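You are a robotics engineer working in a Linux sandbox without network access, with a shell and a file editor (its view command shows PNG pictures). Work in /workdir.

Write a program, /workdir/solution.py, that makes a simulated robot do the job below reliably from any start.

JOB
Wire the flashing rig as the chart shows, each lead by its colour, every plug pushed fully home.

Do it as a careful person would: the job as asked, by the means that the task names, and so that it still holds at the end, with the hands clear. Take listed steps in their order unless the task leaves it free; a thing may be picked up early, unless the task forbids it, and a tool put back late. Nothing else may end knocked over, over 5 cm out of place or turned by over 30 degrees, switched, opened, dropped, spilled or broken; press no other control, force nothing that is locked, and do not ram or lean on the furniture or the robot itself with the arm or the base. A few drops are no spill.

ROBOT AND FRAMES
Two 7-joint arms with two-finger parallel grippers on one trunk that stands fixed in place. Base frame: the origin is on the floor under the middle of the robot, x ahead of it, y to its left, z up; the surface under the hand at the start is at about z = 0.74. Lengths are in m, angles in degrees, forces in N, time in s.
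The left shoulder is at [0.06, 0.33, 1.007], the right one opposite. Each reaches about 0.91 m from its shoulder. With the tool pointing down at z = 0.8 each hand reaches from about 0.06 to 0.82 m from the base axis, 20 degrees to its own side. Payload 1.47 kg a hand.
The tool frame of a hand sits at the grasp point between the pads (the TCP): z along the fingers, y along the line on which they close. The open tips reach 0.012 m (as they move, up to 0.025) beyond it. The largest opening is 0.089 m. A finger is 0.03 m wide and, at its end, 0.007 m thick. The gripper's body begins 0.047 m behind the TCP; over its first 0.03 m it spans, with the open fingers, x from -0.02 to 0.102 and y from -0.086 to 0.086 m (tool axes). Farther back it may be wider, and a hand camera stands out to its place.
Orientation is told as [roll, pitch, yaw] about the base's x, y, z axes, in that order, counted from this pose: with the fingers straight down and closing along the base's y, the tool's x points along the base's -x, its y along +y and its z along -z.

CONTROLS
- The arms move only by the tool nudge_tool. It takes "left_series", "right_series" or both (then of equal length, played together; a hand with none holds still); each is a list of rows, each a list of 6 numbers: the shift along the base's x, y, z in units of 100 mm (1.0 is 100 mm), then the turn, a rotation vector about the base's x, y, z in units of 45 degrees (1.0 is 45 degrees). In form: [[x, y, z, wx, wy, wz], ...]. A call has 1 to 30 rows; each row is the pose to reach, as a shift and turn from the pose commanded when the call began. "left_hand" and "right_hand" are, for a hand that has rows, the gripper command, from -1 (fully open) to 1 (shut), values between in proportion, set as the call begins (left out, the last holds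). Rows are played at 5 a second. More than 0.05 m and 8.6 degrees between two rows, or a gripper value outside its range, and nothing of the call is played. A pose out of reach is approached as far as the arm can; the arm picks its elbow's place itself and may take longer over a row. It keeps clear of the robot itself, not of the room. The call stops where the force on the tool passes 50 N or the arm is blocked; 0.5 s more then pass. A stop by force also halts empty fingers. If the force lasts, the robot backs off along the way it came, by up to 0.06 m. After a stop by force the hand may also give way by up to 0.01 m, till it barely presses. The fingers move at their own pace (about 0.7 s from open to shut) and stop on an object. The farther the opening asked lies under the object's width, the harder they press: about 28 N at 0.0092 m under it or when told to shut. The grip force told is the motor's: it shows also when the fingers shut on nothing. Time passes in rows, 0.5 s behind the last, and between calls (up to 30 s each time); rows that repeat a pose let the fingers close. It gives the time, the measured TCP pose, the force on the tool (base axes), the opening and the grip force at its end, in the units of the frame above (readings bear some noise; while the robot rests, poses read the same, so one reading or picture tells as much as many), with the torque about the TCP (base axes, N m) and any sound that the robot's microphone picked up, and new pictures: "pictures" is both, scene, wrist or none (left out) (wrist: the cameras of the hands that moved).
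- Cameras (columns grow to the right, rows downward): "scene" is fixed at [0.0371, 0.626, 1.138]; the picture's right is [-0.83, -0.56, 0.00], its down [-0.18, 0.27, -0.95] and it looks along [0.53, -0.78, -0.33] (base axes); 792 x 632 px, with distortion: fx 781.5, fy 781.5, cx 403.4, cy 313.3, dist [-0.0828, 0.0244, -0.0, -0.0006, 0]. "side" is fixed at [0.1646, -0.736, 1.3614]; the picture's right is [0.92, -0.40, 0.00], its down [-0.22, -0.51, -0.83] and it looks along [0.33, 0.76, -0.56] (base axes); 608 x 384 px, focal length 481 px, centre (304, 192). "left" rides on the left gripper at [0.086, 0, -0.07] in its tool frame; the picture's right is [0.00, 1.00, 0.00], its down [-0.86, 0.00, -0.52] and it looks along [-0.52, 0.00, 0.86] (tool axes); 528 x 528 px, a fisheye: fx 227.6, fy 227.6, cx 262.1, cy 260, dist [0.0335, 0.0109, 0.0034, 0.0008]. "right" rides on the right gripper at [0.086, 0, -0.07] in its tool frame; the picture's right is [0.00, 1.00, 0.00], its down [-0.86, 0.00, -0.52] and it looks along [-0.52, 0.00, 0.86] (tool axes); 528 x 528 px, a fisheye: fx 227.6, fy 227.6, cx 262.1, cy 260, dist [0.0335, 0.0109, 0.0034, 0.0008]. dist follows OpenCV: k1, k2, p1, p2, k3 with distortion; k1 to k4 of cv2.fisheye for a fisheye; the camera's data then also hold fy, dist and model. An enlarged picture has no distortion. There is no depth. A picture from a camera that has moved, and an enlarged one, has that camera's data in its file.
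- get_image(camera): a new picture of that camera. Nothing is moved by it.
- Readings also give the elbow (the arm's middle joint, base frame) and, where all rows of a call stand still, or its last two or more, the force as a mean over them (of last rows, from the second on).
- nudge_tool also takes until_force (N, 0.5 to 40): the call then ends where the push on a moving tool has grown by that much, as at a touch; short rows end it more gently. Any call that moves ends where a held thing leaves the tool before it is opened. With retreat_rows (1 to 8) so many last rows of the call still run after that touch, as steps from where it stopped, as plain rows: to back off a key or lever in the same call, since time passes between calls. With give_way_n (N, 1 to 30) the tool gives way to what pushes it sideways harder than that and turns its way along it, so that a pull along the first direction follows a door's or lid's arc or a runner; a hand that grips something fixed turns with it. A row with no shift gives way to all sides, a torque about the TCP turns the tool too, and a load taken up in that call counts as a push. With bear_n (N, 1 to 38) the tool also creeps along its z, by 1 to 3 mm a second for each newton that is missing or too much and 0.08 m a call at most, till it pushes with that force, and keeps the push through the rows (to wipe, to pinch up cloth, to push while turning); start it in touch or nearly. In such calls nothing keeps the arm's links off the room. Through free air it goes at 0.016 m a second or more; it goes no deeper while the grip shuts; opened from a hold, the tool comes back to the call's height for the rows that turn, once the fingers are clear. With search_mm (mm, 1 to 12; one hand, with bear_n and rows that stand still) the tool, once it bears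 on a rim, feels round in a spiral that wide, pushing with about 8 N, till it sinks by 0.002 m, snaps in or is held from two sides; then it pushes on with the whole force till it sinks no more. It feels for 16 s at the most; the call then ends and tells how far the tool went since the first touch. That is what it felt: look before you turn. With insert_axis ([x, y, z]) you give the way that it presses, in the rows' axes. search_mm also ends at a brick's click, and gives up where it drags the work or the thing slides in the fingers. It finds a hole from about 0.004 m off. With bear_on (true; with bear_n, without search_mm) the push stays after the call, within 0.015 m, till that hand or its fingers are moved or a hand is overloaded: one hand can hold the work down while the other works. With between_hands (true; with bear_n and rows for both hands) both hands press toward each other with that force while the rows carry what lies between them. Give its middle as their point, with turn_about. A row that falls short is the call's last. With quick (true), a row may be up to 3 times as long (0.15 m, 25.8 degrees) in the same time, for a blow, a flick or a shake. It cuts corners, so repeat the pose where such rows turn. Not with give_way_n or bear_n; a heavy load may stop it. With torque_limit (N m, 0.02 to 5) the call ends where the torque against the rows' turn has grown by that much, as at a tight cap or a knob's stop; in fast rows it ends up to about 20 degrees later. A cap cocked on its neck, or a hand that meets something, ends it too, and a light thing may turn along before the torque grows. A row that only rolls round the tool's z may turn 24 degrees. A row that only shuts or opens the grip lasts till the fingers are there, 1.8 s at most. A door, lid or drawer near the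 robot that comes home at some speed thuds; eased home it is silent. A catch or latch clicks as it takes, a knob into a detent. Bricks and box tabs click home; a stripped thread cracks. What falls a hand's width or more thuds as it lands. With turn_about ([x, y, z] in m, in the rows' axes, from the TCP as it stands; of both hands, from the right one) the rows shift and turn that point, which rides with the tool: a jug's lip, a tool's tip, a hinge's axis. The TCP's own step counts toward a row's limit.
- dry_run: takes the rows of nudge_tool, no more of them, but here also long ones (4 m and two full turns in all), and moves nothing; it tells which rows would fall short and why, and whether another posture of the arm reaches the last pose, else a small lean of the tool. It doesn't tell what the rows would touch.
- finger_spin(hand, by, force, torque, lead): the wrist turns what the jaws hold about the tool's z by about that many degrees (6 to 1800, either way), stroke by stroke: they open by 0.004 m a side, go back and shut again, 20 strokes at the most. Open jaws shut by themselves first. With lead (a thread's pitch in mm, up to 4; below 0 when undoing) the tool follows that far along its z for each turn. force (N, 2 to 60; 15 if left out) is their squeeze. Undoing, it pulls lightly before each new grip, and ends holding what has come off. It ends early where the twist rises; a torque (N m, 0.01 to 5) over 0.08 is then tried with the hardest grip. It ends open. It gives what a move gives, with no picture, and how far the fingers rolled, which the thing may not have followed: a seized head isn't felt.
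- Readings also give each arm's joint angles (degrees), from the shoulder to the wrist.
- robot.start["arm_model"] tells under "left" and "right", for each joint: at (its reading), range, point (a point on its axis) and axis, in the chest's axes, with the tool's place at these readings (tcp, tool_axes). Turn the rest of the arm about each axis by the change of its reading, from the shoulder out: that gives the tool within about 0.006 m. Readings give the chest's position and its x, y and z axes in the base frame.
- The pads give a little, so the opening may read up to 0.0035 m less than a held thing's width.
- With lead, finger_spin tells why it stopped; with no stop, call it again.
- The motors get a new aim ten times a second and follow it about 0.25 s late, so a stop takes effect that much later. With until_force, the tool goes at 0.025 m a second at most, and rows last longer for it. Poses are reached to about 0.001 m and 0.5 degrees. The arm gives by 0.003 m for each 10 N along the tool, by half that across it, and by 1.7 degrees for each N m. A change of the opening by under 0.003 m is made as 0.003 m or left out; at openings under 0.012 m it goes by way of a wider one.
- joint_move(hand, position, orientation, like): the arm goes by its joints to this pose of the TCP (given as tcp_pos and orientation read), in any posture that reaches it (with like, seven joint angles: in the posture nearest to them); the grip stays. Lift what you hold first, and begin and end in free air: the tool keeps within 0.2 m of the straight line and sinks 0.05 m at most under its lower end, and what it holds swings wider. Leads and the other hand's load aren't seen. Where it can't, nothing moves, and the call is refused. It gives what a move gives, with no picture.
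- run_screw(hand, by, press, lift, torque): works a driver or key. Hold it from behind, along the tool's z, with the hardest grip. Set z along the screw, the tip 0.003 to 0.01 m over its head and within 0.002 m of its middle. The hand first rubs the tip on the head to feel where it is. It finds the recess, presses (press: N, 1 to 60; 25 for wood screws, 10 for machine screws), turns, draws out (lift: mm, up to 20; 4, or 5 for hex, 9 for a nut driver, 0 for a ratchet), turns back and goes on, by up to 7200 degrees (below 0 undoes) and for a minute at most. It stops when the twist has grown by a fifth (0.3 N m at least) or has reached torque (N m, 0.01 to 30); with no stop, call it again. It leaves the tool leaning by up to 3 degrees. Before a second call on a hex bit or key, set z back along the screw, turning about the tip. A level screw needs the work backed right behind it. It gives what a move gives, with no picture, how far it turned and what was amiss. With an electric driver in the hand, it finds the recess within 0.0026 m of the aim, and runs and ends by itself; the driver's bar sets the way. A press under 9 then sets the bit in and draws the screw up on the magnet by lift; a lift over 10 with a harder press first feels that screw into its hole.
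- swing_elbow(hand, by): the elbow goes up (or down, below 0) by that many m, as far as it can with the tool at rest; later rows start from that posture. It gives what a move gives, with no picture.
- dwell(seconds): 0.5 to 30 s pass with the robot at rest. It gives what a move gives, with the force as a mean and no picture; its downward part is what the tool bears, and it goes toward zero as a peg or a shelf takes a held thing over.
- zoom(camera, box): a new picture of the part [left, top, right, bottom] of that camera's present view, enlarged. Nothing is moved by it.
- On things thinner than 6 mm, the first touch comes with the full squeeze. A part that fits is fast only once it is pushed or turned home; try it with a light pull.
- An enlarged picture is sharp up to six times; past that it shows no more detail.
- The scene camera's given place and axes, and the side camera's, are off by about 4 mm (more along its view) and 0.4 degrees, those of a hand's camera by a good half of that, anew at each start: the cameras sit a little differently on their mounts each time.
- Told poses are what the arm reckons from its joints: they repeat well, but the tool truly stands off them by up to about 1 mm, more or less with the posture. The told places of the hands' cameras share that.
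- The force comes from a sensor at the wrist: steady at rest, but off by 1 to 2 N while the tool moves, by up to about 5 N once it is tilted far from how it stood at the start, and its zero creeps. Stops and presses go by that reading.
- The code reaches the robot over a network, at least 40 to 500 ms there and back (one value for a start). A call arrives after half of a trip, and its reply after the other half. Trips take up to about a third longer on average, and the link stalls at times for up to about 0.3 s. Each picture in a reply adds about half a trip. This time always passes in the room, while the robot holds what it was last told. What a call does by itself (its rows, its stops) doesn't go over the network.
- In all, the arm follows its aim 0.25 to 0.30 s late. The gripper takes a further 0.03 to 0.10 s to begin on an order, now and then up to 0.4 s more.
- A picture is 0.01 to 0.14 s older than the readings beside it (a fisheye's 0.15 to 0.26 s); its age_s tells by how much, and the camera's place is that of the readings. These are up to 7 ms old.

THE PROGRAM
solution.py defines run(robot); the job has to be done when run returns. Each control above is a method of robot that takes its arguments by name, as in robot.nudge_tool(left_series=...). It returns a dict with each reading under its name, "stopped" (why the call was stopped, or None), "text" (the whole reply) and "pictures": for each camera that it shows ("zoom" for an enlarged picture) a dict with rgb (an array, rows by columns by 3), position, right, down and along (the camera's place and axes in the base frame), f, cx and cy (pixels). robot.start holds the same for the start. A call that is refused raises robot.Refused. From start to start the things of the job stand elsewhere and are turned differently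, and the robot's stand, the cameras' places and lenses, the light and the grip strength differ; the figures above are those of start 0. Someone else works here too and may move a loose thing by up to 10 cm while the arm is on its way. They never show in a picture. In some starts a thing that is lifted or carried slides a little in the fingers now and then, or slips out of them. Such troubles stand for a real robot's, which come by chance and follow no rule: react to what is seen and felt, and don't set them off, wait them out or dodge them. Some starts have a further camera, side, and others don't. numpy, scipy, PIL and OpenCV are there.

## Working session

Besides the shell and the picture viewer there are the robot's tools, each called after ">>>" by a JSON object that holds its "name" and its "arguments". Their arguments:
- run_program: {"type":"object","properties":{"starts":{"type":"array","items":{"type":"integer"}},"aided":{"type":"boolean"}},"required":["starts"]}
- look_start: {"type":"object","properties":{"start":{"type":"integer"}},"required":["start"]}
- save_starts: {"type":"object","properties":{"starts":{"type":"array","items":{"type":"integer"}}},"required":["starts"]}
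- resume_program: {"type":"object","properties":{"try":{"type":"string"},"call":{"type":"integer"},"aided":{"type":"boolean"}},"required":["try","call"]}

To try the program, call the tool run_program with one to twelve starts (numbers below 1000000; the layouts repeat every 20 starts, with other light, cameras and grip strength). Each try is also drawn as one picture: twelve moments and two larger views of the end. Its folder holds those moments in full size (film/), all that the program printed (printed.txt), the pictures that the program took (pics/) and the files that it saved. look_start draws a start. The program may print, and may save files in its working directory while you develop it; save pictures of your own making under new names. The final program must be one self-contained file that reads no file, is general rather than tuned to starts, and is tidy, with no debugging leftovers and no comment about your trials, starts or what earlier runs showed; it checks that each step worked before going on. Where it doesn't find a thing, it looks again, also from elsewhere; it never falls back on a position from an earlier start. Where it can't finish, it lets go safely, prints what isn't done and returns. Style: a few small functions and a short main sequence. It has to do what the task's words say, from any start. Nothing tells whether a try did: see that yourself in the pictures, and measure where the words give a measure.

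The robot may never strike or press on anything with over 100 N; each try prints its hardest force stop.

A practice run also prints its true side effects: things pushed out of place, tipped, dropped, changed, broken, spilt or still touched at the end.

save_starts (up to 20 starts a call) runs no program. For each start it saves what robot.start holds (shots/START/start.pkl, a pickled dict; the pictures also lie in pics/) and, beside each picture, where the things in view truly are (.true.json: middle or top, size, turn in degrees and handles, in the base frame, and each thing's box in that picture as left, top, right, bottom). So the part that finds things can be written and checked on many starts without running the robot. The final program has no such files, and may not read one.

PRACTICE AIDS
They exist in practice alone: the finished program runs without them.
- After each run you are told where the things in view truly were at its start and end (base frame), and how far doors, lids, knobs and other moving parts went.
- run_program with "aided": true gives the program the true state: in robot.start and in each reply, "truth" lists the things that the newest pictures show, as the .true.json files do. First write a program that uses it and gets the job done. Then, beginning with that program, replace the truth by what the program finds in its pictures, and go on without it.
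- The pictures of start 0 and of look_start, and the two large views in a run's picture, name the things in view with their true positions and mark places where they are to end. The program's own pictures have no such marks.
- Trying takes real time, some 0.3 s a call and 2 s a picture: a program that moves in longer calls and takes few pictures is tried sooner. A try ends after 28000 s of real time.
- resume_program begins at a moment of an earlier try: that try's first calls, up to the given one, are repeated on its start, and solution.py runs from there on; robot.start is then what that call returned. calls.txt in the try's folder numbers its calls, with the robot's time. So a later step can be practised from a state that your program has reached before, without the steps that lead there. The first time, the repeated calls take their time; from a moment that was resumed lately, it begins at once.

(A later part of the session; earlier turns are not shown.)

```bash
cd /workdir; cat dev/sol.py
```

```text
"""Wire the flashing rig as its chart shows. Lengths are in mm, angles in degrees, forces in N."""
from collections import namedtuple
from contextlib import suppress
from functools import lru_cache
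from itertools import product

import cv2
import numpy as np
from PIL import Image, ImageDraw, ImageFont
from scipy.optimize import least_squares
from scipy.spatial.transform import Rotation

Plug = namedtuple("Plug", "name colour width height nose nose_size")
Socket = namedtuple("Socket", "name letters face ring hole")
Sighting = namedtuple("Sighting", "score point yaw")
Grasp = namedtuple("Grasp", "top tip rear reach")

CREAM, DARK, RED, GREY, BLACK = (140, 125, 103), (36, 32, 30), (135, 28, 18), (70, 66, 61), (22, 17, 12)
MAT, METAL, LIGHT_INK = (112, 95, 75), (165, 158, 150), (180, 165, 145)

# The chart: each lead's plug, then its left and its right socket (a name ends in the socket's label).
CHART = (
    (Plug("red", (185, 50, 45), 12, 12, 14, (4, 4)),
     Socket("DC SUPPLY PLUS", (31.3, 8.7), CREAM, RED, None),
     Socket("BOARD JIG PLUS", (31.3, 8.7), DARK, RED, None)),
    (Plug("black", (60, 59, 59), 12, 12, 14, (4, 4)),
     Socket("DC SUPPLY MINUS", (33.7, 7.7), CREAM, BLACK, None),
     Socket("BOARD JIG MINUS", (33.7, 7.7), DARK, BLACK, None)),
    (Plug("yellow", (210, 175, 62), 15, 13, 13, (12, 8)),
     Socket("BOARD JIG DATA", (32.2, 8.8), DARK, None, (12.8, 8.8)),
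     Socket("SERVICE BOX JIG", (18.9, 8.8), RED, None, (12.8, 8.8))),
    (Plug("white", (210, 205, 197), 16, 10, 9, (12, 4.5)),
     Socket("SERVICE BOX HOST", (33.1, 8.8), RED, None, (13, 5.4)),
     Socket("COMPUTER TOOL", (33.4, 8.8), GREY, None, (13, 5.4))),
)
SOCKETS = [socket for _, *ends in CHART for socket in ends]
PALETTE = [MAT] + [plug.colour for plug, *_ in CHART]

UP = np.array([0.0, 0.0, 1.0])
BODY = 28             # length of a plug's body
OUTLINE = 60          # length of the drawing of a plug and the start of its cable
SOCKET_RISE = 26      # height of the sockets over the mat
NOMINAL_MAT = 746     # first guess of the mat's height
FINGER_REACH = 25     # how far the nearly shut fingertips reach below the TCP
HAND_FRONT = 22       # room that the hand needs ahead of the TCP
FULL_OPENING = 88.9
FINGER_PLAY = 9       # how much wider than a plug the fingers open
GRIP_BACK = 18        # the TCP grips this far behind the front of a plug's body
STAND_OFF = 10        # gap between tip and socket while they are lined up
CARRY_RISE = 66       # height of the TCP over the mat while carrying
TRAVEL_HEIGHT = 865   # height of the TCP at which the fingers clear the boxes
PARKING = 400         # how far to its side an idle hand waits
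RIM_FORCE, PUSH_FORCE = 12, 42
GIVE = 0.5            # mm that the arm gives for each N of push
CALIBRATION_POSES = (((-40, 0, 100), 0, 0), ((-110, 0, 55), 0, 0), ((-50, 0, 70), 0, 12), ((-50, 0, 70), 0, -12),
                     ((-50, 0, 60), 25, 0), ((-50, 0, 60), -25, 0), ((-45, 0, 45), 0, 0))
SURVEY_SHIFTS = ((0, 0), (-70, 70), (50, -50))
PLUG_SEARCH = ((0, 0, 0), (0, 130, 0), (0, -130, 0), (-110, 0, 0), (-110, 130, 0), (-110, -130, 0))
ELBOW_OUT = [90, -45, -75, 135, -55, 68, -130]
SPARE_GRIPS = ((-42, 12), (22, 21), (-24, 21), (-65, 16))  # how far ahead of the plug's middle, and how wide
ATTEMPTS, MOST_PUSHES = 8, 4

# Parts of a socket's drawing: half width, reach below and reach above the hole's middle.
WITH_LABEL, LABEL_ONLY, HOLE_ONLY, BETWEEN_FINGERS = (19, 11, 25), (19, -12, 24), (11, 11, 11), (8, 3, 10)


class Miss(Exception):
    """A step did not work."""


def heading(yaw):
    """The level unit vectors ahead and to the left at this yaw."""
    cos, sin = np.cos(np.radians(yaw)), np.sin(np.radians(yaw))
    return np.array([cos, sin, 0.0]), np.array([-sin, cos, 0.0])


# ---------------------------------------------------------------- pictures

class View:
    """An enlarged picture whose camera pose is corrected by the hand's calibration."""

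    def __init__(self, picture, mount):
        self.eye = 1000 * picture["position"] + camera_turn(picture).apply(mount[:3])
        self.turn = camera_turn(picture) * Rotation.from_rotvec(mount[3:], degrees=True)
        lens = np.array([[picture["f"], 0, picture["cx"]], [0, picture["f"], picture["cy"]], [0, 0, 1]])
        self.matrix = lens @ self.turn.inv().as_matrix()
        self.image = np.float32(picture["rgb"])
        self.ground = mat_colour(self.image)

    def to_camera(self, point):
        return self.turn.inv().apply(point - self.eye)

    def from_camera(self, point):
        return self.eye + self.turn.apply(point)

    def patch(self, centre, across, down, size, res):
        """The flat patch round centre, drawn square-on at res mm a pixel."""
        cols, rows = round(size[0] / res), round(size[1] / res)
        across, down = across * res / 2, down * res / 2
        corner = centre - across * (cols - 0.5) - down * (rows - 0.5)
        warp = self.matrix @ np.column_stack([across, down, corner - self.eye])
        fine = cv2.warpPerspective(self.image, warp, (2 * cols, 2 * rows), borderValue=self.ground.tolist(),
                                   flags=cv2.INTER_LINEAR | cv2.WARP_INVERSE_MAP)
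        return cv2.resize(fine, (cols, rows), interpolation=cv2.INTER_AREA)

    def at_height(self, point, height):
        """Where the line of sight through point has this height."""
        return self.eye + (point - self.eye) * (height - self.eye[2]) / (point[2] - self.eye[2])


def camera_turn(picture):
    return Rotation.from_matrix(np.column_stack([picture["right"], picture["down"], picture["along"]]))


def with_grain(image):
    """A little grain keeps blank areas from matching anything."""
    return image + 0.005 * np.random.default_rng(0).standard_normal(image.shape, np.float32)


def detail(image, res):
    """Band-pass an image's logarithm, which removes exposure, colour cast and soft shadows."""
    image = np.log(image + 15)
    return with_grain(cv2.GaussianBlur(image, (0, 0), 0.7) - cv2.GaussianBlur(image, (0, 0), 3 / res))


def colour_gap(image, colour):
    """How unlike this colour each pixel is; brightness counts little, so that shadows hardly matter."""
    gap = np.log((image + 3) / np.float32(np.add(colour, 3)))
    return np.linalg.norm(gap - 0.9 * gap.mean(-1, keepdims=True), axis=-1)


def mat_colour(image):
    """The mat's colour in this picture: the median of the third of the pixels that look most like it."""
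    pixels = image[::8, ::8].reshape(-1, 3)
    return np.median(pixels[np.argsort(colour_gap(pixels, MAT))[:len(pixels) // 3]], axis=0)


def summit(values):
    """The index of the largest value, to a fraction."""
    k = int(np.argmax(values))
    if not 0 < k < len(values) - 1:
        return k
    before, top, after = values[k - 1:k + 2]
    return k + 0.5 * (before - after) / min(before - 2 * top + after, -1e-12)


def best_fit(scores, res):
    """The best score of a template match, and its offset (across, down) from the patch's centre."""
    row, col = np.unravel_index(np.argmax(scores), scores.shape)
    at = np.array([summit(scores[row]), summit(scores[:, col])])
    return scores[row, col], (at - (np.array(scores.shape[::-1]) - 1) / 2) * res


def correlate(image, template):
    return cv2.matchTemplate(image, template, cv2.TM_CCOEFF_NORMED)


def shrink(drawing, res):
    """A drawing made at 10 pixels a mm, at res mm a pixel."""
    return cv2.resize(np.float32(drawing), None, fx=0.1 / res, fy=0.1 / res, interpolation=cv2.INTER_AREA)


def middle(image, size, res):
    cols, rows = (round((have - want / res) / 2) for have, want in zip(image.shape[1::-1], size))
    return image[rows:-rows, cols:-cols]


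# ---------------------------------------------------------------- finding sockets

@lru_cache(None)
def socket_template(socket, res, part):
    """A drawing of the socket under its label."""
    half_width, below, above = part
    drawing = Image.new("RGB", (640, 800), socket.face)
    pen = ImageDraw.Draw(drawing)
    x, y = 320, 400 + 5 * (above - below)

    def frame(width, height):
        return [x - 5 * width, y - 5 * height, x + 5 * width - 1, y + 5 * height - 1]

    if socket.ring:
        for diameter, colour in ((18.2, METAL), (16.6, socket.ring), (6.0, METAL), (4.4, BLACK)):
            pen.ellipse(frame(diameter, diameter), colour)
    else:
        pen.rectangle(frame(socket.hole[0] + 1.6, socket.hole[1] + 1.6), METAL)
        pen.rectangle(frame(*socket.hole), BLACK)
    text = Image.new("L", (500, 150))
    ImageDraw.Draw(text).text((10, 10), socket.name.split()[-1], 255, ImageFont.load_default(100), stroke_width=3)
    text = text.crop(text.getbbox()).resize([round(10 * length) for length in socket.letters])
    drawing.paste(BLACK if socket.face == CREAM else LIGHT_INK, (x - text.width // 2, y - 178 - text.height // 2), text)
    return middle(detail(shrink(drawing, res), res), (2 * half_width, below + above), res)


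def match_socket(view, socket, guess, yaw, play, res, part):
    """Match the socket's drawing on the upright plane through guess, up to play (across, down) away."""
    half_width, below, above = part
    right, rise = -heading(yaw)[1], UP * (above - below) / 2
    centre, size = guess + rise, (2 * (half_width + play[0]), below + above + 2 * play[1])
    image = detail(view.patch(centre, right, -UP, size, res), res)
    score, (across, down) = best_fit(correlate(image, socket_template(socket, res, part)), res)
    return Sighting(score, view.at_height(centre + right * across - UP * down, centre[2]) - rise, yaw)


def scan_for_socket(view, socket, centre, reach, part):
    """The best match of the socket within reach of centre."""
    planes = np.arange(-reach, reach + 1, 20)
    return max((match_socket(view, socket, centre + [x, 0, 0], 0, (reach, 20), 0.8, part) for x in planes),
               key=lambda sighting: sighting.score)


def face_yaw(view, point):
    """The yaw of a box's face: the one at which its edges and letters come out level."""
    yaws = np.arange(-30, 31)
    faces = (view.patch(point - 3 * UP, -heading(yaw)[1], -UP, (44, 56), 0.3) for yaw in yaws)
    return yaws[0] + summit([np.sum(np.diff(np.log(face + 15), axis=0).mean(1) ** 2) for face in faces])


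def measure_socket(view, socket, guess):
    """The socket's place in a close view: by its label, which tells it from the others, and exactly by its hole."""
    rough = scan_for_socket(view, socket, guess, 20, LABEL_ONLY).point
    yaw = face_yaw(view, rough)
    labels = {other: match_socket(view, other, rough, yaw, (4, 4), 0.4, LABEL_ONLY) for other in SOCKETS}
    if labels[socket].score < max(0.55, *(label.score for label in labels.values())):
        raise Miss("the socket is not where it was sighted")
    return labels[socket], match_socket(view, socket, labels[socket].point, yaw, (3, 3), 0.2, HOLE_ONLY)


# ---------------------------------------------------------------- finding plugs

def plug_pixels(image, ground, plug):
    """For each pixel, from -1 to 1, how much more it looks like this plug than like the mat or another lead."""
    gaps = {colour: colour_gap(image, colour * ground / MAT) for colour in PALETTE}
    own = gaps.pop(plug.colour)
    return with_grain(np.tanh((np.min(list(gaps.values()), axis=0) - own) / 0.1))


def plug_template(plug, lean, res):
    """The plug's outline, pointing right, for a line of sight with this lean; its metal nose may show or not."""
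    drawing = np.zeros((10 * round(plug.width + 14), 10 * OUTLINE), np.float32)
    end = BODY / 2
    for ends, (width, height), value in (((0, end + plug.nose), plug.nose_size, 0.4),
                                         ((0.8 - end, end - 0.8), (plug.width, plug.height), 1),
                                         ((-end - 10, 0), (6.5, 3), 1),
                                         ((-end - 30, 0), (4, 3), 1)):
        corners = [np.array([x, y * width]) + lean * z * height for x, y, z in product(ends, (-0.5, 0.5), (-0.5, 0.5))]
        outline = cv2.convexHull(np.int32(np.array(corners) * 10 + np.array(drawing.shape[::-1]) / 2))
        cv2.fillConvexPoly(drawing, outline, value)
    return shrink(drawing, res)


def plug_scores(view, plug, centre, yaw, play, res, length=OUTLINE):
    """How well the plug's outline, or this length of its rear, fits at each place up to play away from centre."""
    ahead, left = heading(yaw)
    sight = centre - view.eye
    template = plug_template(plug, np.array([sight @ ahead, sight @ left]) / -sight[2], res)[:, :round(length / res)]
    size = (length + 2 * play, plug.width + 14 + 2 * play)
    image = view.patch(centre + ahead * (length - OUTLINE) / 2, ahead, left, size, res)
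    return correlate(plug_pixels(image, view.ground, plug), template)


def match_plug(view, plug, guess, yaw, play, res, length=OUTLINE):
    score, offset = best_fit(plug_scores(view, plug, guess, yaw, play, res, length), res)
    return Sighting(score, guess + offset @ heading(yaw), yaw)


def measure_plug(view, plug, guess, yaw, res):
    """The middle of the plug's body and its yaw, near a guess of both."""
    for step, play in ((5, 10), (1.5, 4)):
        fits = [match_plug(view, plug, guess, yaw + step * k, play, res) for k in range(-3, 4)]
        best = summit([fit.score for fit in fits])
        score, guess, _ = fits[round(best)]
        yaw += step * (best - 3)
    return Sighting(score, guess, yaw)


def scan_for_plugs(view, plug, centre, reach, far_x):
    """All plugs of this kind that lie within about reach of centre and short of far_x."""
    rough = []
    for yaw in range(-75, 76, 15):
        scores = plug_scores(view, plug, centre, yaw, reach, 1.0)
        peaks = (scores > 0.5) & (scores == cv2.dilate(scores, np.ones((15, 15))))
        rough += [Sighting(scores[row, col], centre + np.array([col - reach, row - reach]) @ heading(yaw), yaw)
                  for row, col in np.argwhere(peaks)]
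    distinct = []
    for fit in sorted(rough, key=lambda fit: -fit.score):
        if fit.point[0] < far_x and all(np.linalg.norm(fit.point - other.point) > 15 for other in distinct):
            distinct.append(fit)
    fits = [measure_plug(view, plug, fit.point, fit.yaw, 0.5) for fit in distinct[:5]]
    return [fit for fit in fits if fit.score > 0.68]


def mirror_line(view, plug, top, yaw):
    """The point beside top that lies on the held plug's line of symmetry."""
    ahead, left = heading(yaw)
    for margin in (4, 2):
        image = view.patch(top - 8 * ahead, left, ahead, (plug.width + margin, 52), 0.1)
        slopes = np.tanh(np.diff(cv2.GaussianBlur(np.log(image + 15), (0, 0), 2), axis=1) / 0.15)
        symmetry = -sum(np.convolve(row, row) for row in np.vstack(cv2.split(slopes)))
        top = top + left * 0.05 * (summit(symmetry) - (len(symmetry) - 1) / 2)
    return top


def plug_rear(view, plug, top, yaw, play):
    """The rear end of the held plug as it shows between the fingers."""
    ahead, left = heading(yaw)
    image = view.patch(top - 19 * ahead, ahead, left, (44, 30), 0.2)
< truncated lines 308-363 >
...d):
                raise Miss("the hand was stopped on its way")
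            off, tilt = np.abs(target - self.place).max(), np.degrees((turn * self.turn.inv()).magnitude())
            if off < within and tilt < 1:
                return
        if off > max(within, 3) or tilt > 3:
            raise Miss("the hand can't reach its place")

    def rise(self):
        if self.place[2] < TRAVEL_HEIGHT - 5:
            self.shift(UP * (TRAVEL_HEIGHT - self.place[2]), pace=15)

    def travel(self, target, yaw=0, pitch=0):
        """Go to target by a way over the tops of the boxes."""
        self.rise()
        self.move(at_level(target, max(target[2], TRAVEL_HEIGHT)), yaw, pitch, within=5)
        if target[2] < TRAVEL_HEIGHT:
            self.move(target, yaw, pitch)

    def stand_by(self, y):
        """Wait high over the near edge of the mat, in a posture that leaves the wrist free to turn."""
        place = np.array([390, y, 1000.0])
        self.rise()
        self.shift(place - self.place, self.turn.inv().as_rotvec(degrees=True))
        with suppress(self.robot.Refused):
            self.reply = self.robot.joint_move(hand=self.side, position=(place / 1000).tolist(),
                                               orientation=[0, 0, 0], like=ELBOW_OUT)

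    def park(self):
        if self.outward * self.place[1] < PARKING - 10 or self.place[2] < 990:
            self.stand_by(self.outward * PARKING)

    def grip(self, opening):
        self.shift((0, 0, 0), **{f"{self.side}_hand": 1 - 2 * opening / FULL_OPENING})

    def holds(self, plug):
        return self.laden and -1.6 < 1000 * self.read("grip_width") - plug.width < 1.5

    def look(self, point, radius):
        """An enlarged view of what lies within radius of point."""
        x, y, z = sight = self.lens_turn.inv().apply(self.turn.inv().apply(point - self.place) - self.lens_place)
        off_axis = np.hypot(x, y) + 1e-9
        centre = [self.lens["cx"], self.lens["cy"]] + sight[:2] / off_axis * self.lens["f"] * np.arctan2(off_axis, z)
        half = self.lens["f"] * np.arctan2(radius, np.linalg.norm(sight))
        box = np.clip(np.r_[centre - half, centre + half], 0, len(self.lens["rgb"]))
        reply = self.robot.zoom(camera=self.side, box=[round(edge) for edge in box])
        return View(reply["pictures"]["zoom"], self.mount)


def at_level(point, height):
    return np.array([point[0], point[1], height], float)


def calibrate(arm, socket, guess):
    """Find how the camera sits on the hand, and the sockets' height, from several views of one socket."""
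    views, rays = [], []
    for offset, yaw, pitch in CALIBRATION_POSES:
        (arm.move if views else arm.travel)(guess + offset, yaw, pitch)
        views.append(arm.look(guess, 35))
        guess = measure_socket(views[-1], socket, guess)[1].point
        rays.append(views[-1].to_camera(guess) / np.linalg.norm(guess - views[-1].eye))

    def misfits(unknown):
        shift, twist, point = np.split(unknown, 3)
        turn = Rotation.from_rotvec(twist, degrees=True)
        gaps = [np.cross(turn.apply(ray), view.to_camera(point) - shift) for view, ray in zip(views, rays)]
        return np.r_[np.ravel(gaps) / 0.2, shift / 2.5, twist / 0.25]

    fit = least_squares(misfits, np.r_[np.zeros(6), guess])
    if np.abs(fit.fun).max() > 5:
        raise Miss("the views of the socket disagree")
    arm.mount, arm.socket_height = fit.x[:6], fit.x[8]
    return fit.x[6:]


# ---------------------------------------------------------------- looking round

def survey(arms, sockets, attempt):
    """Sight these sockets roughly from above; each attempt looks from other places."""
    found = {}
    ahead, aside = SURVEY_SHIFTS[attempt % len(SURVEY_SHIFTS)]
    for arm in arms:
        arm.park()
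    for arm in arms:
        for y in (255, 85):
            centre = np.array([520 + ahead, arm.outward * (y + aside), NOMINAL_MAT + SOCKET_RISE], float)
            arm.travel(centre + [-100, 0, 185], pitch=-20)
            view = arm.look(centre, 145)
            for socket in sockets:
                fit = scan_for_socket(view, socket, centre, 160, WITH_LABEL)
                if fit.score > (found[socket].score if socket in found else 0.5):
                    found[socket] = fit
        arm.park()
    return found


def inspect_socket(arm, plug, socket, guess):
    """Measure the socket from close by; also give the gap to the body of the plug in it, or None if it is empty."""
    if arm.socket_height is None:
        guess = calibrate(arm, socket, guess)
    guess = at_level(guess, arm.socket_height)
    arm.travel(guess + [-45, 0, 50])
    view = arm.look(guess + [-10, 0, 0], 45)
    label, hole = measure_socket(view, socket, guess)
    ahead, left = heading(label.yaw)
    body = match_plug(view, plug, label.point - 20 * ahead, label.yaw, 12, 0.25, length=17)
    if hole.score > np.clip(body.score, 0.65, 0.85):
        return hole, None
    if body.score < 0.6 or abs((body.point - label.point) @ left) > 8:
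        raise Miss("neither the hole nor a plug in it can be made out")
    return label, (label.point - body.point) @ ahead - BODY / 2


def loose_plugs(arm, plug, seen, side):
    """Yield the plugs of this lead that lie before the boxes, the one on the socket's side of the lead first."""
    for offset in PLUG_SEARCH:
        centre = at_level(seen.point + [-75, 0, 0] + offset, arm.mat + plug.height / 2)
        with suppress(Miss):
            arm.travel(centre + [20, 0, 150])
            fits = scan_for_plugs(arm.look(centre, 140), plug, centre, 125, seen.point[0] - 15)
            yield from sorted(fits, key=lambda fit: -side * fit.point[1])


def find_plug(arm, plug, seen, side):
    """Measure a loose plug of this lead from close by."""
    for rough in loose_plugs(arm, plug, seen, side):
        with suppress(Miss):
            arm.travel(at_level(rough.point, arm.mat + 90), rough.yaw)
            lying = measure_plug(arm.look(rough.point, 45), plug, rough.point, rough.yaw, 0.25)
            if lying.score > 0.6:
                return lying
    raise Miss("no loose plug is in sight")


# ---------------------------------------------------------------- handling a plug

def pinch(arm, lying, offset, opening):
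    """Shut the fingers on the lead, offset ahead of the plug's middle, with their tips just over the mat."""
    spot = lying.point + offset * heading(lying.yaw)[0]
    arm.grip(opening)
    arm.move(at_level(spot, arm.place[2]), lying.yaw, within=1)
    arm.move(at_level(spot, arm.mat + FINGER_REACH + 5), lying.yaw, within=1)
    if arm.shift(-11 * UP, pace=0.5, until_force=3):
        raise Miss("the fingers did not feel the mat")
    arm.shift(2 * UP)
    arm.move(at_level(spot, arm.place[2] + 0.5), lying.yaw, within=1)
    arm.grip(0)


def draw_clear(arm, lying, seen):
    """Take a hemmed-in plug wherever the fingers get down, and bring it over the free place before its socket."""
    ahead = heading(seen.yaw)[0]
    for offset, opening in SPARE_GRIPS:
        offset = min(offset, (seen.point - lying.point) @ ahead - HAND_FRONT)
        arm.move(at_level(arm.place, arm.mat + CARRY_RISE), lying.yaw)
        with suppress(Miss):
            pinch(arm, lying, offset, opening)
        if arm.laden:
            arm.move(at_level(arm.place, arm.mat + CARRY_RISE), lying.yaw)
            arm.move(at_level(seen.point + (offset - 45) * ahead, arm.mat + CARRY_RISE), seen.yaw)
            return


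def pick_up(arm, plug, lying, seen):
    """Take the plug by its sides, and note how it sits in the hand."""
    try:
        pinch(arm, lying, BODY / 2 - GRIP_BACK, plug.width + FINGER_PLAY)
    except Miss:
        draw_clear(arm, lying, seen)
        raise
    if not arm.holds(plug):
        raise Miss("the fingers missed the plug")
    view = arm.look(lying.point, 36)
    top = mirror_line(view, plug, lying.point + UP * plug.height / 2, arm.yaw)
    tip = top + (BODY / 2 + plug.nose) * heading(arm.yaw)[0] - UP * plug.height / 2
    return Grasp(view.to_camera(top), view.to_camera(tip), plug_rear(view, plug, top, arm.yaw, 0),
                 arm.turn.inv().apply(tip - arm.place))


def hand_place(grasp, seen, gap):
    """Where the TCP stands when the plug's tip is gap before the socket."""
    return seen.point - gap * heading(seen.yaw)[0] - Rotation.from_euler("z", seen.yaw, degrees=True).apply(grasp.reach)


def carry(arm, grasp, seen):
    """Lift the plug over the other leads and bring it before the socket."""
    ahead = heading(seen.yaw)[0]
    goal = hand_place(grasp, seen, STAND_OFF)
    back = max(0, (arm.place - goal) @ ahead)
    arm.move(at_level(arm.place - back * ahead, arm.mat + CARRY_RISE), arm.yaw)
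    arm.move(at_level(goal, arm.mat + CARRY_RISE), seen.yaw)


def line_up(arm, plug, grasp, socket, seen):
    """See the held plug and its socket in one picture; give both anew."""
    arm.move(hand_place(grasp, seen, STAND_OFF), seen.yaw, within=1)
    if not arm.holds(plug):
        raise Miss("the plug slipped out")
    view = arm.look(seen.point - 28 * heading(seen.yaw)[0], 38)
    rear = plug_rear(view, plug, view.from_camera(grasp.top), arm.yaw, 8)
    likeness, slide = best_fit(correlate(rear, grasp.rear), 0.2)
    if likeness < 0.3 or abs(slide[0]) > 0.9:
        raise Miss("the plug slid in the fingers")
    seen = match_socket(view, socket, seen.point, seen.yaw, (3, 4), 0.2, BETWEEN_FINGERS)
    if seen.score < 0.45:
        raise Miss("the socket is not before the plug")
    return grasp._replace(reach=arm.turn.inv().apply(view.from_camera(grasp.tip) - arm.place)), seen


def push(arm, plug, mouth, yaw):
    """Push straight in till the plug snaps home or goes no further, ease off, and give the depth reached.

    mouth is where the TCP stands when the plug's tip is at the socket's mouth.
    """
    ahead = heading(yaw)[0]
    rest, depth, step = arm.read("force"), 0, 6 * ahead
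    arm.snapped = False
    for _ in range(25):
        was_home = arm.snapped
        moving = arm.shift(step, pace=2)
        depth = (arm.place - mouth) @ ahead
        force = arm.read("force") - rest
        thrust = -force @ ahead
        limit = np.interp(depth, (1, 3), (RIM_FORCE, PUSH_FORCE))
        if was_home or not moving or np.linalg.norm(force) > limit or depth > plug.nose + 8:
            break
        step = ahead * np.clip((limit - thrust) * GIVE, 1, 3) + np.clip(0.2 * (force + thrust * ahead), -0.7, 0.7)
    for _ in range(4):
        force = arm.read("force") - rest
        if np.linalg.norm(force) < 4:
            break
        arm.shift(0.4 * GIVE * (force + (force @ ahead) * ahead), pace=4)
    return depth


def insert(arm, plug, grasp, socket, seen):
    """Line the held plug up with its socket and push it in; where it meets the rim, try higher and lower."""
    for lift in (0, 1, -1):
        grasp, seen = line_up(arm, plug, grasp, socket, seen)
        arm.move(hand_place(grasp, seen, 2.5) + lift * UP, seen.yaw, within=0.35)
        if push(arm, plug, hand_place(grasp, seen, 0), seen.yaw) > 3 or arm.snapped:
            return
    raise Miss("the plug did not enter")


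def push_home(arm, plug, seen, gap):
    """Take the plug that stands in the socket anew, and push it further."""
    ahead = heading(seen.yaw)[0]
    flush = seen.point - (GRIP_BACK + 2) * ahead + 16 * UP
    arm.move(at_level(flush - gap * ahead, arm.place[2]), seen.yaw, within=1)
    arm.grip(plug.width + 2 * FINGER_PLAY)
    arm.move(flush - gap * ahead, seen.yaw, within=0.6)
    arm.grip(0)
    if not arm.holds(plug):
        raise Miss("the fingers missed the plug")
    push(arm, plug, flush - plug.nose * ahead, seen.yaw)


def release(arm, plug):
    """Open the fingers just off the plug, and lift them clear."""
    arm.grip(plug.width + FINGER_PLAY)
    arm.rise()
    arm.grip(FULL_OPENING)


def lay_down(arm, plug):
    """Put what is still in the fingers on the mat, clear of the boxes, and let go."""
    if arm.laden:
        arm.shift(-15 * heading(arm.yaw)[0], until_force=15)
        arm.shift(UP * (arm.mat + FINGER_REACH - 5 - arm.place[2]), pace=2, until_force=4)
    release(arm, plug)


# ---------------------------------------------------------------- the job

class Link:
    """One end of a lead (side 1 is the left one), the socket that it belongs in, and how it has been pushed."""

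    def __init__(self, plug, socket, side):
        self.plug, self.socket, self.side = plug, socket, side
        self.name = f"{plug.name} lead to {socket.name}"
        self.pushes, self.snapped = 0, False

    def is_home(self, gap):
        """A plug is home if it snapped in and stayed there, or is flush after two pushes with the whole force."""
        return gap < 3 if self.snapped else gap < 0 and self.pushes > 1


def call_arm(arms, point):
    """Bring the arm on the point's side near it, and have the other one out of its way."""
    arm, idle = arms if point[1] > 0 else arms[::-1]
    idle.park()
    if abs(arm.place[1] - point[1]) > 30:
        arm.stand_by(point[1])
    return arm


def connect(arms, sighted, link):
    """Look at the socket and do what is missing, till its plug is seen to be home."""
    arm, plug, socket = arms[0], link.plug, link.socket
    for attempt in range(ATTEMPTS):
        try:
            if socket not in sighted:
                sighted.update(survey(arms, [other for other in SOCKETS if other not in sighted], attempt))
            if socket not in sighted:
                raise Miss("the socket is not in sight")
            sighting = sighted.pop(socket)
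            arm = call_arm(arms, sighting.point)
            seen, gap = inspect_socket(arm, plug, socket, sighting.point)
            sighted[socket] = sighting
            if gap is None:
                link.pushes, link.snapped = 0, False
                grasp = pick_up(arm, plug, find_plug(arm, plug, seen, link.side), seen)
                carry(arm, grasp, seen)
                insert(arm, plug, grasp, socket, seen)
            elif link.is_home(gap) or link.pushes == MOST_PUSHES:
                return link.is_home(gap)
            else:
                push_home(arm, plug, seen, max(gap, 0))
            link.pushes, link.snapped = link.pushes + 1, arm.snapped
            release(arm, plug)
        except (Miss, arm.robot.Refused) as trouble:
            print(f"{link.name}: {trouble}")
            lay_down(arm, plug)
    return False


def run(robot):
    arms = [Arm(robot, "left"), Arm(robot, "right")]
    links = [Link(plug, socket, side) for plug, *ends in CHART for socket, side in zip(ends, (1, -1))]
    sighted = {}
    # The second round checks that every plug still holds, and makes up for what is missing.
    for _ in range(2):
        undone = [link.name for link in links if not connect(arms, sighted, link)]
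    for arm in arms:
        arm.park()
    print("Not done: " + ", ".join(undone) if undone else "All eight plugs are home.")
```

```bash
cd /workdir; cat dev/harness.py; cat dev/sets.py; cat tmp/t19.py; cat tmp/t16.py; ls runs | tail -40
```

```text
# ======== development harness (not part of the final program) ========
import time as _time, traceback as _tb, builtins as _b
_log = None
def _say(*a):
    _log.write(' '.join(str(x) for x in a) + '\n'); _log.flush()
def _fmt(x):
    if isinstance(x, Sighting): return f"S({x.score:.2f},{np.round(x.point,1)},{x.yaw:.1f})"
    if isinstance(x, Grasp): return f"G(reach={np.round(x.reach,2)},top={np.round(x.top,2)})"
    if isinstance(x, (Socket, Plug)): return x.name
    if isinstance(x, dict): return '{' + ', '.join(f'{_fmt(k)}:{_fmt(v)}' for k, v in x.items()) + '}'
    if isinstance(x, (list, tuple)): return '[' + ', '.join(_fmt(v) for v in x) + ']'
    if isinstance(x, (np.ndarray, float, np.floating)): return str(np.round(np.float64(x), 2))
    return str(x)
def _wrap(name):
    f = globals()[name]
    def g(*a, **k):
        tag = ' '.join(x.name if not isinstance(x, Link) else x.plug.name + ' ' + x.socket.name for x in a if isinstance(x, (Socket, Plug, Link)))
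        if name in ('connect', 'push', 'lay_down', 'push_home', 'draw_clear'): _say('>>', name, tag)
        try: r = f(*a, **k)
        except Exception as e:
            _say('!!', name, tag, repr(e)); raise
        _say('==', name, tag, _fmt(r))
        if name == 'calibrate': _say('== mount', a[0].side, _fmt(a[0].mount))
        return r
    globals()[name] = g
for _n in ('survey', 'calibrate', 'measure_socket', 'scan_for_plugs', 'find_plug', 'pick_up', 'line_up', 'push', 'insert', 'inspect_socket', 'push_home', 'connect', 'lay_down', 'draw_clear'):
    if _n in globals(): _wrap(_n)
_bf = best_fit
def best_fit(scores, res):
    r = _bf(scores, res)
    if scores.shape[0] == 1: _say('== slide', round(float(r[0]), 2), round(float(r[1][0]), 2))
    return r
_mp = measure_plug
def measure_plug(view, plug, guess, yaw, res):
    r = _mp(view, plug, guess, yaw, res)
    if res < 0.4: _say('== close', plug.name, _fmt(r), 'off', _fmt(r.point - guess))
    return r
_mq = match_plug
def match_plug(view, plug, guess, yaw, play, res, length=OUTLINE):
    r = _mq(view, plug, guess, yaw, play, res, length)
    if length < OUTLINE: _say('== rear', plug.name, _fmt(r), 'gap', round(float(6 - (r.point - guess)[0]), 2))
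    return r
np.set_printoptions(suppress=True)
class _Spy:
    def __init__(s, robot): s._r = robot; s.start = robot.start; s.Refused = robot.Refused; s.n = 0
    def __getattr__(s, name):
        f = getattr(s._r, name)
        def g(**k):
            s.n += 1
            try: r = f(**k)
            except Exception as e:
                _say('   REFUSED', s.n, name, repr(e)[:300]); raise
            h = k.get('hand') or k.get('camera') or ('left' if 'left_series' in k else 'right')
            if name == 'zoom':
                p = r['pictures']['zoom']; T = Rotation.from_euler('xyz', s.last[h + '_orientation'], degrees=True)
                _say(f'   {s.n} zoom', k['box'], 'cam in hand', np.round(T.inv().apply(1000 * (p['position'] - s.last[h + '_tcp_pos'])), 2), np.round((T.inv() * camera_turn(p)).as_euler('xyz', degrees=True), 2), list(r) if s.n < 8 else ''); return r
            s.last = r
            rows = k.get(h + '_series'); extra = {a: (round(b, 2) if isinstance(b, float) else b) for a, b in k.items() if a not in ('hand', 'camera', 'like', 'orientation', h + '_series')}
            odd = [l[:150] for l in r['text'].split('\n') if 'reach' in l or 'heard' in l]
            _say(f"   {s.n} {name[:5]} {h[0]} t={r['time_s']}", np.round(np.array(rows[-1]) * [100, 100, 100, 45, 45, 45], 1).tolist() if rows else '', extra or '',
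                 'p', np.round(np.array(r[h + '_tcp_pos']) * 1000, 1).tolist(), 'o', r[h + '_orientation'], 'F', r[h + '_force'], 'w', r[h + '_grip_width'], 'q7', r[h + '_joint angles'][6], (r['stopped'] or '')[:110], odd or '')
            return r
        return g
_run = run
def run(robot):
    global _log
    _log = open('log.txt', 'w')
    try: _run(_Spy(robot))
    except Exception:
        _say(_tb.format_exc()); raise
import sys,re,glob,numpy as np
sys.path.insert(0,'/workdir/dev')
from geo import load
def num(s): return [float(x) for x in re.findall(r'-?\d+\.?\d*(?:e[-+]?\d+)?',s)]
def records(run):
    """dicts for each '==' line: key, line, picture path, arm, mount, socket height, last socket sighting"""
    files=sorted(glob.glob(run+'/pics/*_zoom.png'),key=lambda f:int(f.split('/')[-1].split('_')[0]))
    n=-1; M={}; H={}; arm=None; seen=None; out=[]; place=None; conn=None
    for l in open(run+'/log.txt'):
        m=re.match(r'   \d+ (nudge|joint) (\w).* p \[(.*?)\] o \[(.*?)\]',l)
        if m: arm=m[2]; place=np.array(num(m[3])); ori=np.array(num(m[4]))
        if re.match(r'   (\d+) zoom',l): n+=1
        if l.startswith('== calibrate'): h=num(l)[-1]
        if l.startswith('== mount'): M[l[9]]=np.array(num(l)); H[l[9]]=h
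        if l.startswith('>> connect'): conn=l.split(None,3)[2:]; conn[1]=conn[1].strip()
        if l.startswith('== measure_socket'): v=num(l); seen=(np.array(v[1:4]),v[4])
        if l[:2] in('==','!!') and n>=0 and n<len(files): out.append(dict(key=l.split()[1],line=l.strip(),path=files[n][:-4],mount=M.get(arm),H=H.get(arm),seen=seen,place=place,ori=ori,conn=conn,run=run))
    return out
import sys,glob,re; sys.path.insert(0,'dev')
from sets import *; import sol; from sol import *
from multiprocessing import Pool
from collections import defaultdict
cv2.setNumThreads(1)
P={p.name:p for p,*_ in CHART}
old=sol.plug_pixels
def make(glare,up):
    def cg(image,colour):
        gap=np.log((image+3)/np.float32(np.add(colour,3))); m=gap.mean(-1,keepdims=True)
        return np.linalg.norm(gap-np.float32(np.where(m>0,1-up,0.9))*m,axis=-1)
    def pp(image,ground,plug):
        g=lambda c: cg(image,np.minimum(c*ground/MAT,255))
        own=np.minimum(g(plug.colour),g(np.add(plug.colour,glare)))
        return with_grain(np.tanh((np.min([g(c) for c in PALETTE if c!=plug.colour],axis=0)-own)/0.1))
    return pp
V={'old':old,'g30':make(30,.1),'g45':make(45,.1),'g45u.3':make(45,.3),'g30u.3':make(30,.3)}
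def job(r):
    plug=P[r['conn'][0]]; pic=load(r['path']); v=num(r['line']); pt=np.array(v[1:4]); out={}
    for gain in (1,1.2):
        p=dict(pic); p['rgb']=np.minimum(pic['rgb']*gain,255); view=View(p,r['mount'])
        for k,f in V.items():
            sol.plug_pixels=f
            if r['key']=='find_plug':
                m=measure_plug(view,plug,pt+[1,1,0],v[4]+2,0.5); out[k,gain]=[m.score,(m.point-pt)@heading(v[4])[0],m.yaw-v[4]]
            else:
                pt,yaw=r['seen']; a,l=heading(yaw); b=match_plug(view,plug,pt-20*a,yaw,12,0.5,length=17); out[k,gain]=[b.score,(pt-b.point)@a-14,0]
    return r['key'][:4]+' '+plug.name,out
if __name__=='__main__':
    R=[r for run in sorted(glob.glob('runs/017_*')+glob.glob('runs/02[12]_*')) for r in records(run) if r['line'][0]=='=' and (r['key']=='find_plug' or (r['key']=='inspect_socket' and 'None' not in r['line'] and num(r['line'])[-1]<2))]
    O=defaultdict(list)
    with Pool(2) as p:
        for k,o in p.map(job,R): O[k].append(o)
    for k in sorted(O):
        for n in V:
            print(k.ljust(11),n.ljust(7),'  ||  '.join((lambda a:f"score {a[:,0].min():.2f} {np.median(a[:,0]):.2f} along {a[:,1].min():5.1f} {a[:,1].max():4.1f} yaw {np.abs(a[:,2]).max():.1f}")(np.array([o[n,g] for o in O[k]])) for g in (1,1.2)))
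import sys; sys.path.insert(0,'dev')
from sets import *; import sol; from sol import *
from multiprocessing import Pool
from collections import defaultdict
cv2.setNumThreads(1)
sol.PLUG_SCORE=0.5
P={p.name:p for p,*_ in CHART}; S={s.name:s for s in SOCKETS}
def job(r):
    plug=P[r['conn'][0]]; socket=S[r['conn'][1]]; view=View(load(r['path']),r['mount']); v=num(r['line'])
    if r['key']=='scan_for_plugs':
        centre=at_level(r['place']-[20,0,0],r['H']-26+plug.height/2)
        fits=scan_for_plugs(view,plug,centre,125,r['seen'][0][0]-15)
        old=[np.array(v[i+1:i+4]) for i in range(0,len(v),5) if v[i]>0.85]
        good=[f.score for f in fits if any(np.linalg.norm(f.point-o)<5 for o in old)]; bad=[f for f in fits if not any(np.linalg.norm(f.point-o)<5 for o in old)]
        return ('scan',plug.name),[min(good+[1]),len(old)-len(good),max([f.score for f in bad]+[0])],r,bad
    if r['key']=='find_plug':
        pt=np.array(v[1:4]); f=measure_plug(view,plug,pt+[1,1,0],v[4]+2,0.25)
        return ('close',plug.name),[f.score,*(np.array(heading(v[4]))@(f.point-pt)),f.yaw-v[4]],r,None
    if r['key']=='inspect_socket':
        pt=np.array(v[1:4]); label,hole=measure_socket(view,socket,pt+[3,-3,0]); ahead,left=heading(label.yaw)
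        body=match_plug(view,plug,label.point-20*ahead,label.yaw,12,0.25,length=22)
        if 'None' in r['line']: return ('empty',socket.name),[label.score,hole.score,body.score,*(hole.point-pt)[:2],label.yaw-v[4]],r,None
        return ('full',socket.name),[label.score,hole.score,body.score,(label.point-body.point)@ahead-14,(label.point-body.point)@left],r,None
if __name__=='__main__':
    R=[r for run in sys.argv[1:] for r in records(run) if r['key'] in('scan_for_plugs','find_plug','inspect_socket') and r['line'][0]=='=']
    O=defaultdict(list)
    with Pool(2) as p:
        for k,a,r,bad in p.map(job,R):
            O[k].append(a)
            if bad and bad[0].score>0.66: print(r['path'],k,[(round(float(f.score),2),f.point.round().tolist(),round(f.yaw)) for f in bad])
    for k in sorted(O):
        a=np.array(O[k]); print(k[0],k[1].ljust(17),len(a),' | '.join(f"{lo:.2f} {hi:.2f}" for lo,hi in zip(a.min(0),a.max(0))))
016_start22
016_start24
016_start29
016_start33
016_start38
017_start23
017_start25
017_start26
017_start27
017_start28
017_start30
018_start31
018_start32
018_start34
018_start35
019_start31
019_start32
019_start34
019_start35
020_start31
021_start36
021_start37
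021_start39
021_start40
021_start41
021_start42
021_start43
021_start44
022_start45
022_start46
022_start47
022_start48
022_start49
022_start50
022_start51
022_start52
022_start53
022_start54
022_start55
022_start58
```

```bash
cd /workdir; sed -n 300,370p dev/sol.py; cat dev/summ.py; cat dev/build.sh; cat dev/buildf.sh
```

```text
    return top


def plug_rear(view, plug, top, yaw, play):
    """The rear end of the held plug as it shows between the fingers."""
    ahead, left = heading(yaw)
    image = view.patch(top - 19 * ahead, ahead, left, (44, 30), 0.2)
    return middle(detail(image, 0.4), (22 + 2 * play, plug.width - 1), 0.2)


# ---------------------------------------------------------------- the arms

class Arm:
    """One arm with its gripper and its camera."""

    def __init__(self, robot, side):
        self.robot, self.side, self.reply = robot, side, robot.start
        self.outward = 1 if side == "left" else -1
        self.lens = robot.start["pictures"][side]
        self.lens_turn = self.turn.inv() * camera_turn(self.lens)
        self.lens_place = self.turn.inv().apply(1000 * self.lens["position"] - self.place)
        self.mount = np.zeros(6)
        self.socket_height = None
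        self.snapped = False

    def read(self, name):
        return np.array(self.reply[f"{self.side}_{name}"])

    @property
    def place(self):
        return 1000 * self.read("tcp_pos")

    @property
    def turn(self):
        return Rotation.from_euler("xyz", self.read("orientation"), degrees=True)

    @property
    def yaw(self):
        return self.read("orientation")[2]

    @property
    def mat(self):
        return self.socket_height - SOCKET_RISE

    @property
    def laden(self):
        return self.read("gripper_force") > 5 and self.read("grip_width") > 0.001

    def shift(self, step, twist=(0, 0, 0), pace=30, **options):
        """Move by step and twist at pace mm a row; tell whether nothing stopped the hand."""
        count = int(np.clip(np.ceil(max(np.linalg.norm(step) / pace, np.linalg.norm(twist) / 6)), 1, 28))
        last = np.r_[np.divide(step, 100), np.divide(twist, 45)]
        rows = [(last * min(1, k / count)).tolist() for k in range(1, count + 3)]
        self.reply = self.robot.nudge_tool(**{f"{self.side}_series": rows}, **options)
        self.snapped |= "snap" in (self.reply.get("heard") or "")
        return not self.reply["stopped"]

    def move(self, target, yaw=0, pitch=0, within=2.0):
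        """Bring the TCP to target; down among the things, stop at any touch."""
        turn = Rotation.from_euler("xyz", [0, pitch, yaw], degrees=True)
        guard = {"until_force": 8} if target[2] < TRAVEL_HEIGHT else {}
        for _ in range(4):
            if not self.shift(target - self.place, (turn * self.turn.inv()).as_rotvec(degrees=True), **guard):
                raise Miss("the hand was stopped on its way")
            off, tilt = np.abs(target - self.place).max(), np.degrees((turn * self.turn.inv()).magnitude())
            if off < within and tilt < 1:
                return
        if off > max(within, 3) or tilt > 3:
            raise Miss("the hand can't reach its place")

    def rise(self):
import sys,re,numpy as np
sys.path.insert(0,'/workdir/dev')
from sets import num
for run in sys.argv[1:]:
    lab=[];hole=[];rear=[];rear0=[];gap=[];close=[];sl=[];lk=[];lu=[];sv=[];scan=[];odd=[];H=[];hole1=[];pushes=0;q7=[];mn=[]
    last=None
    for l in open(run+'/log.txt'):
        if l.startswith('== measure_socket'): s=re.findall(r'S\(([-\d.]+)',l); lab.append(float(s[0])); last=float(s[1])
        elif l.startswith('== rear'): r=float(re.findall(r'S\(([-\d.]+)',l)[0]); g=num(l)[-1]
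        elif l.startswith('== inspect_socket'):
            if 'None' in l: hole.append(last); rear0.append(r)
            else: hole1.append(last); rear.append(r); gap.append(g)
        elif l.startswith('== close'): close.append(num(l)[0])
        elif l.startswith('== slide'): v=num(l); lk.append(v[0]); sl.append(v[1])
        elif l.startswith('== line_up'): lu.append(float(re.findall(r'S\(([-\d.]+)',l)[0]))
        elif l.startswith('== survey'): sv+= [float(x) for x in re.findall(r'S\(([-\d.]+)',l)]
        elif l.startswith('== calibrate'): H.append(num(l)[-1])
        elif l.startswith('>> push '): pushes+=1
        elif l.startswith(('!!','>> push_home')) or 'REFUSED' in l or '50 N' in l or 'blocked' in l or 'thud' in l or 'left the' in l or 'Trace' in l: odd.append(l.strip()[:170])
        m=re.search(r'q7 (\S+)',l)
        if m: q7.append(abs(float(m[1])))
    f=lambda v,k=min: f"{k(v):.2f}" if v else '-'
    print(run[5:],'surv',f(sv),'lab',f(lab),'empty',f(hole),f(rear0,max),'full',f(rear),f(hole1,max),'gap',f(gap),f(gap,max),'close',f(close),'like',f(lk),'slide',f([abs(x) for x in sl],max),'lineup',f(lu),'H',H,'pushes',pushes,'q7',max(q7[5:]))
    for o in odd: print('     ',o)
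#!/bin/sh
cd /workdir; cat dev/sol.py dev/harness.py > solution.py; python3 -c "import solution"
#!/bin/sh
cd /workdir; (cat dev/sol.py dev/harness.py; echo "KINDS = $1"; cat dev/faults.py) > solution.py; python3 -c "import solution"
```

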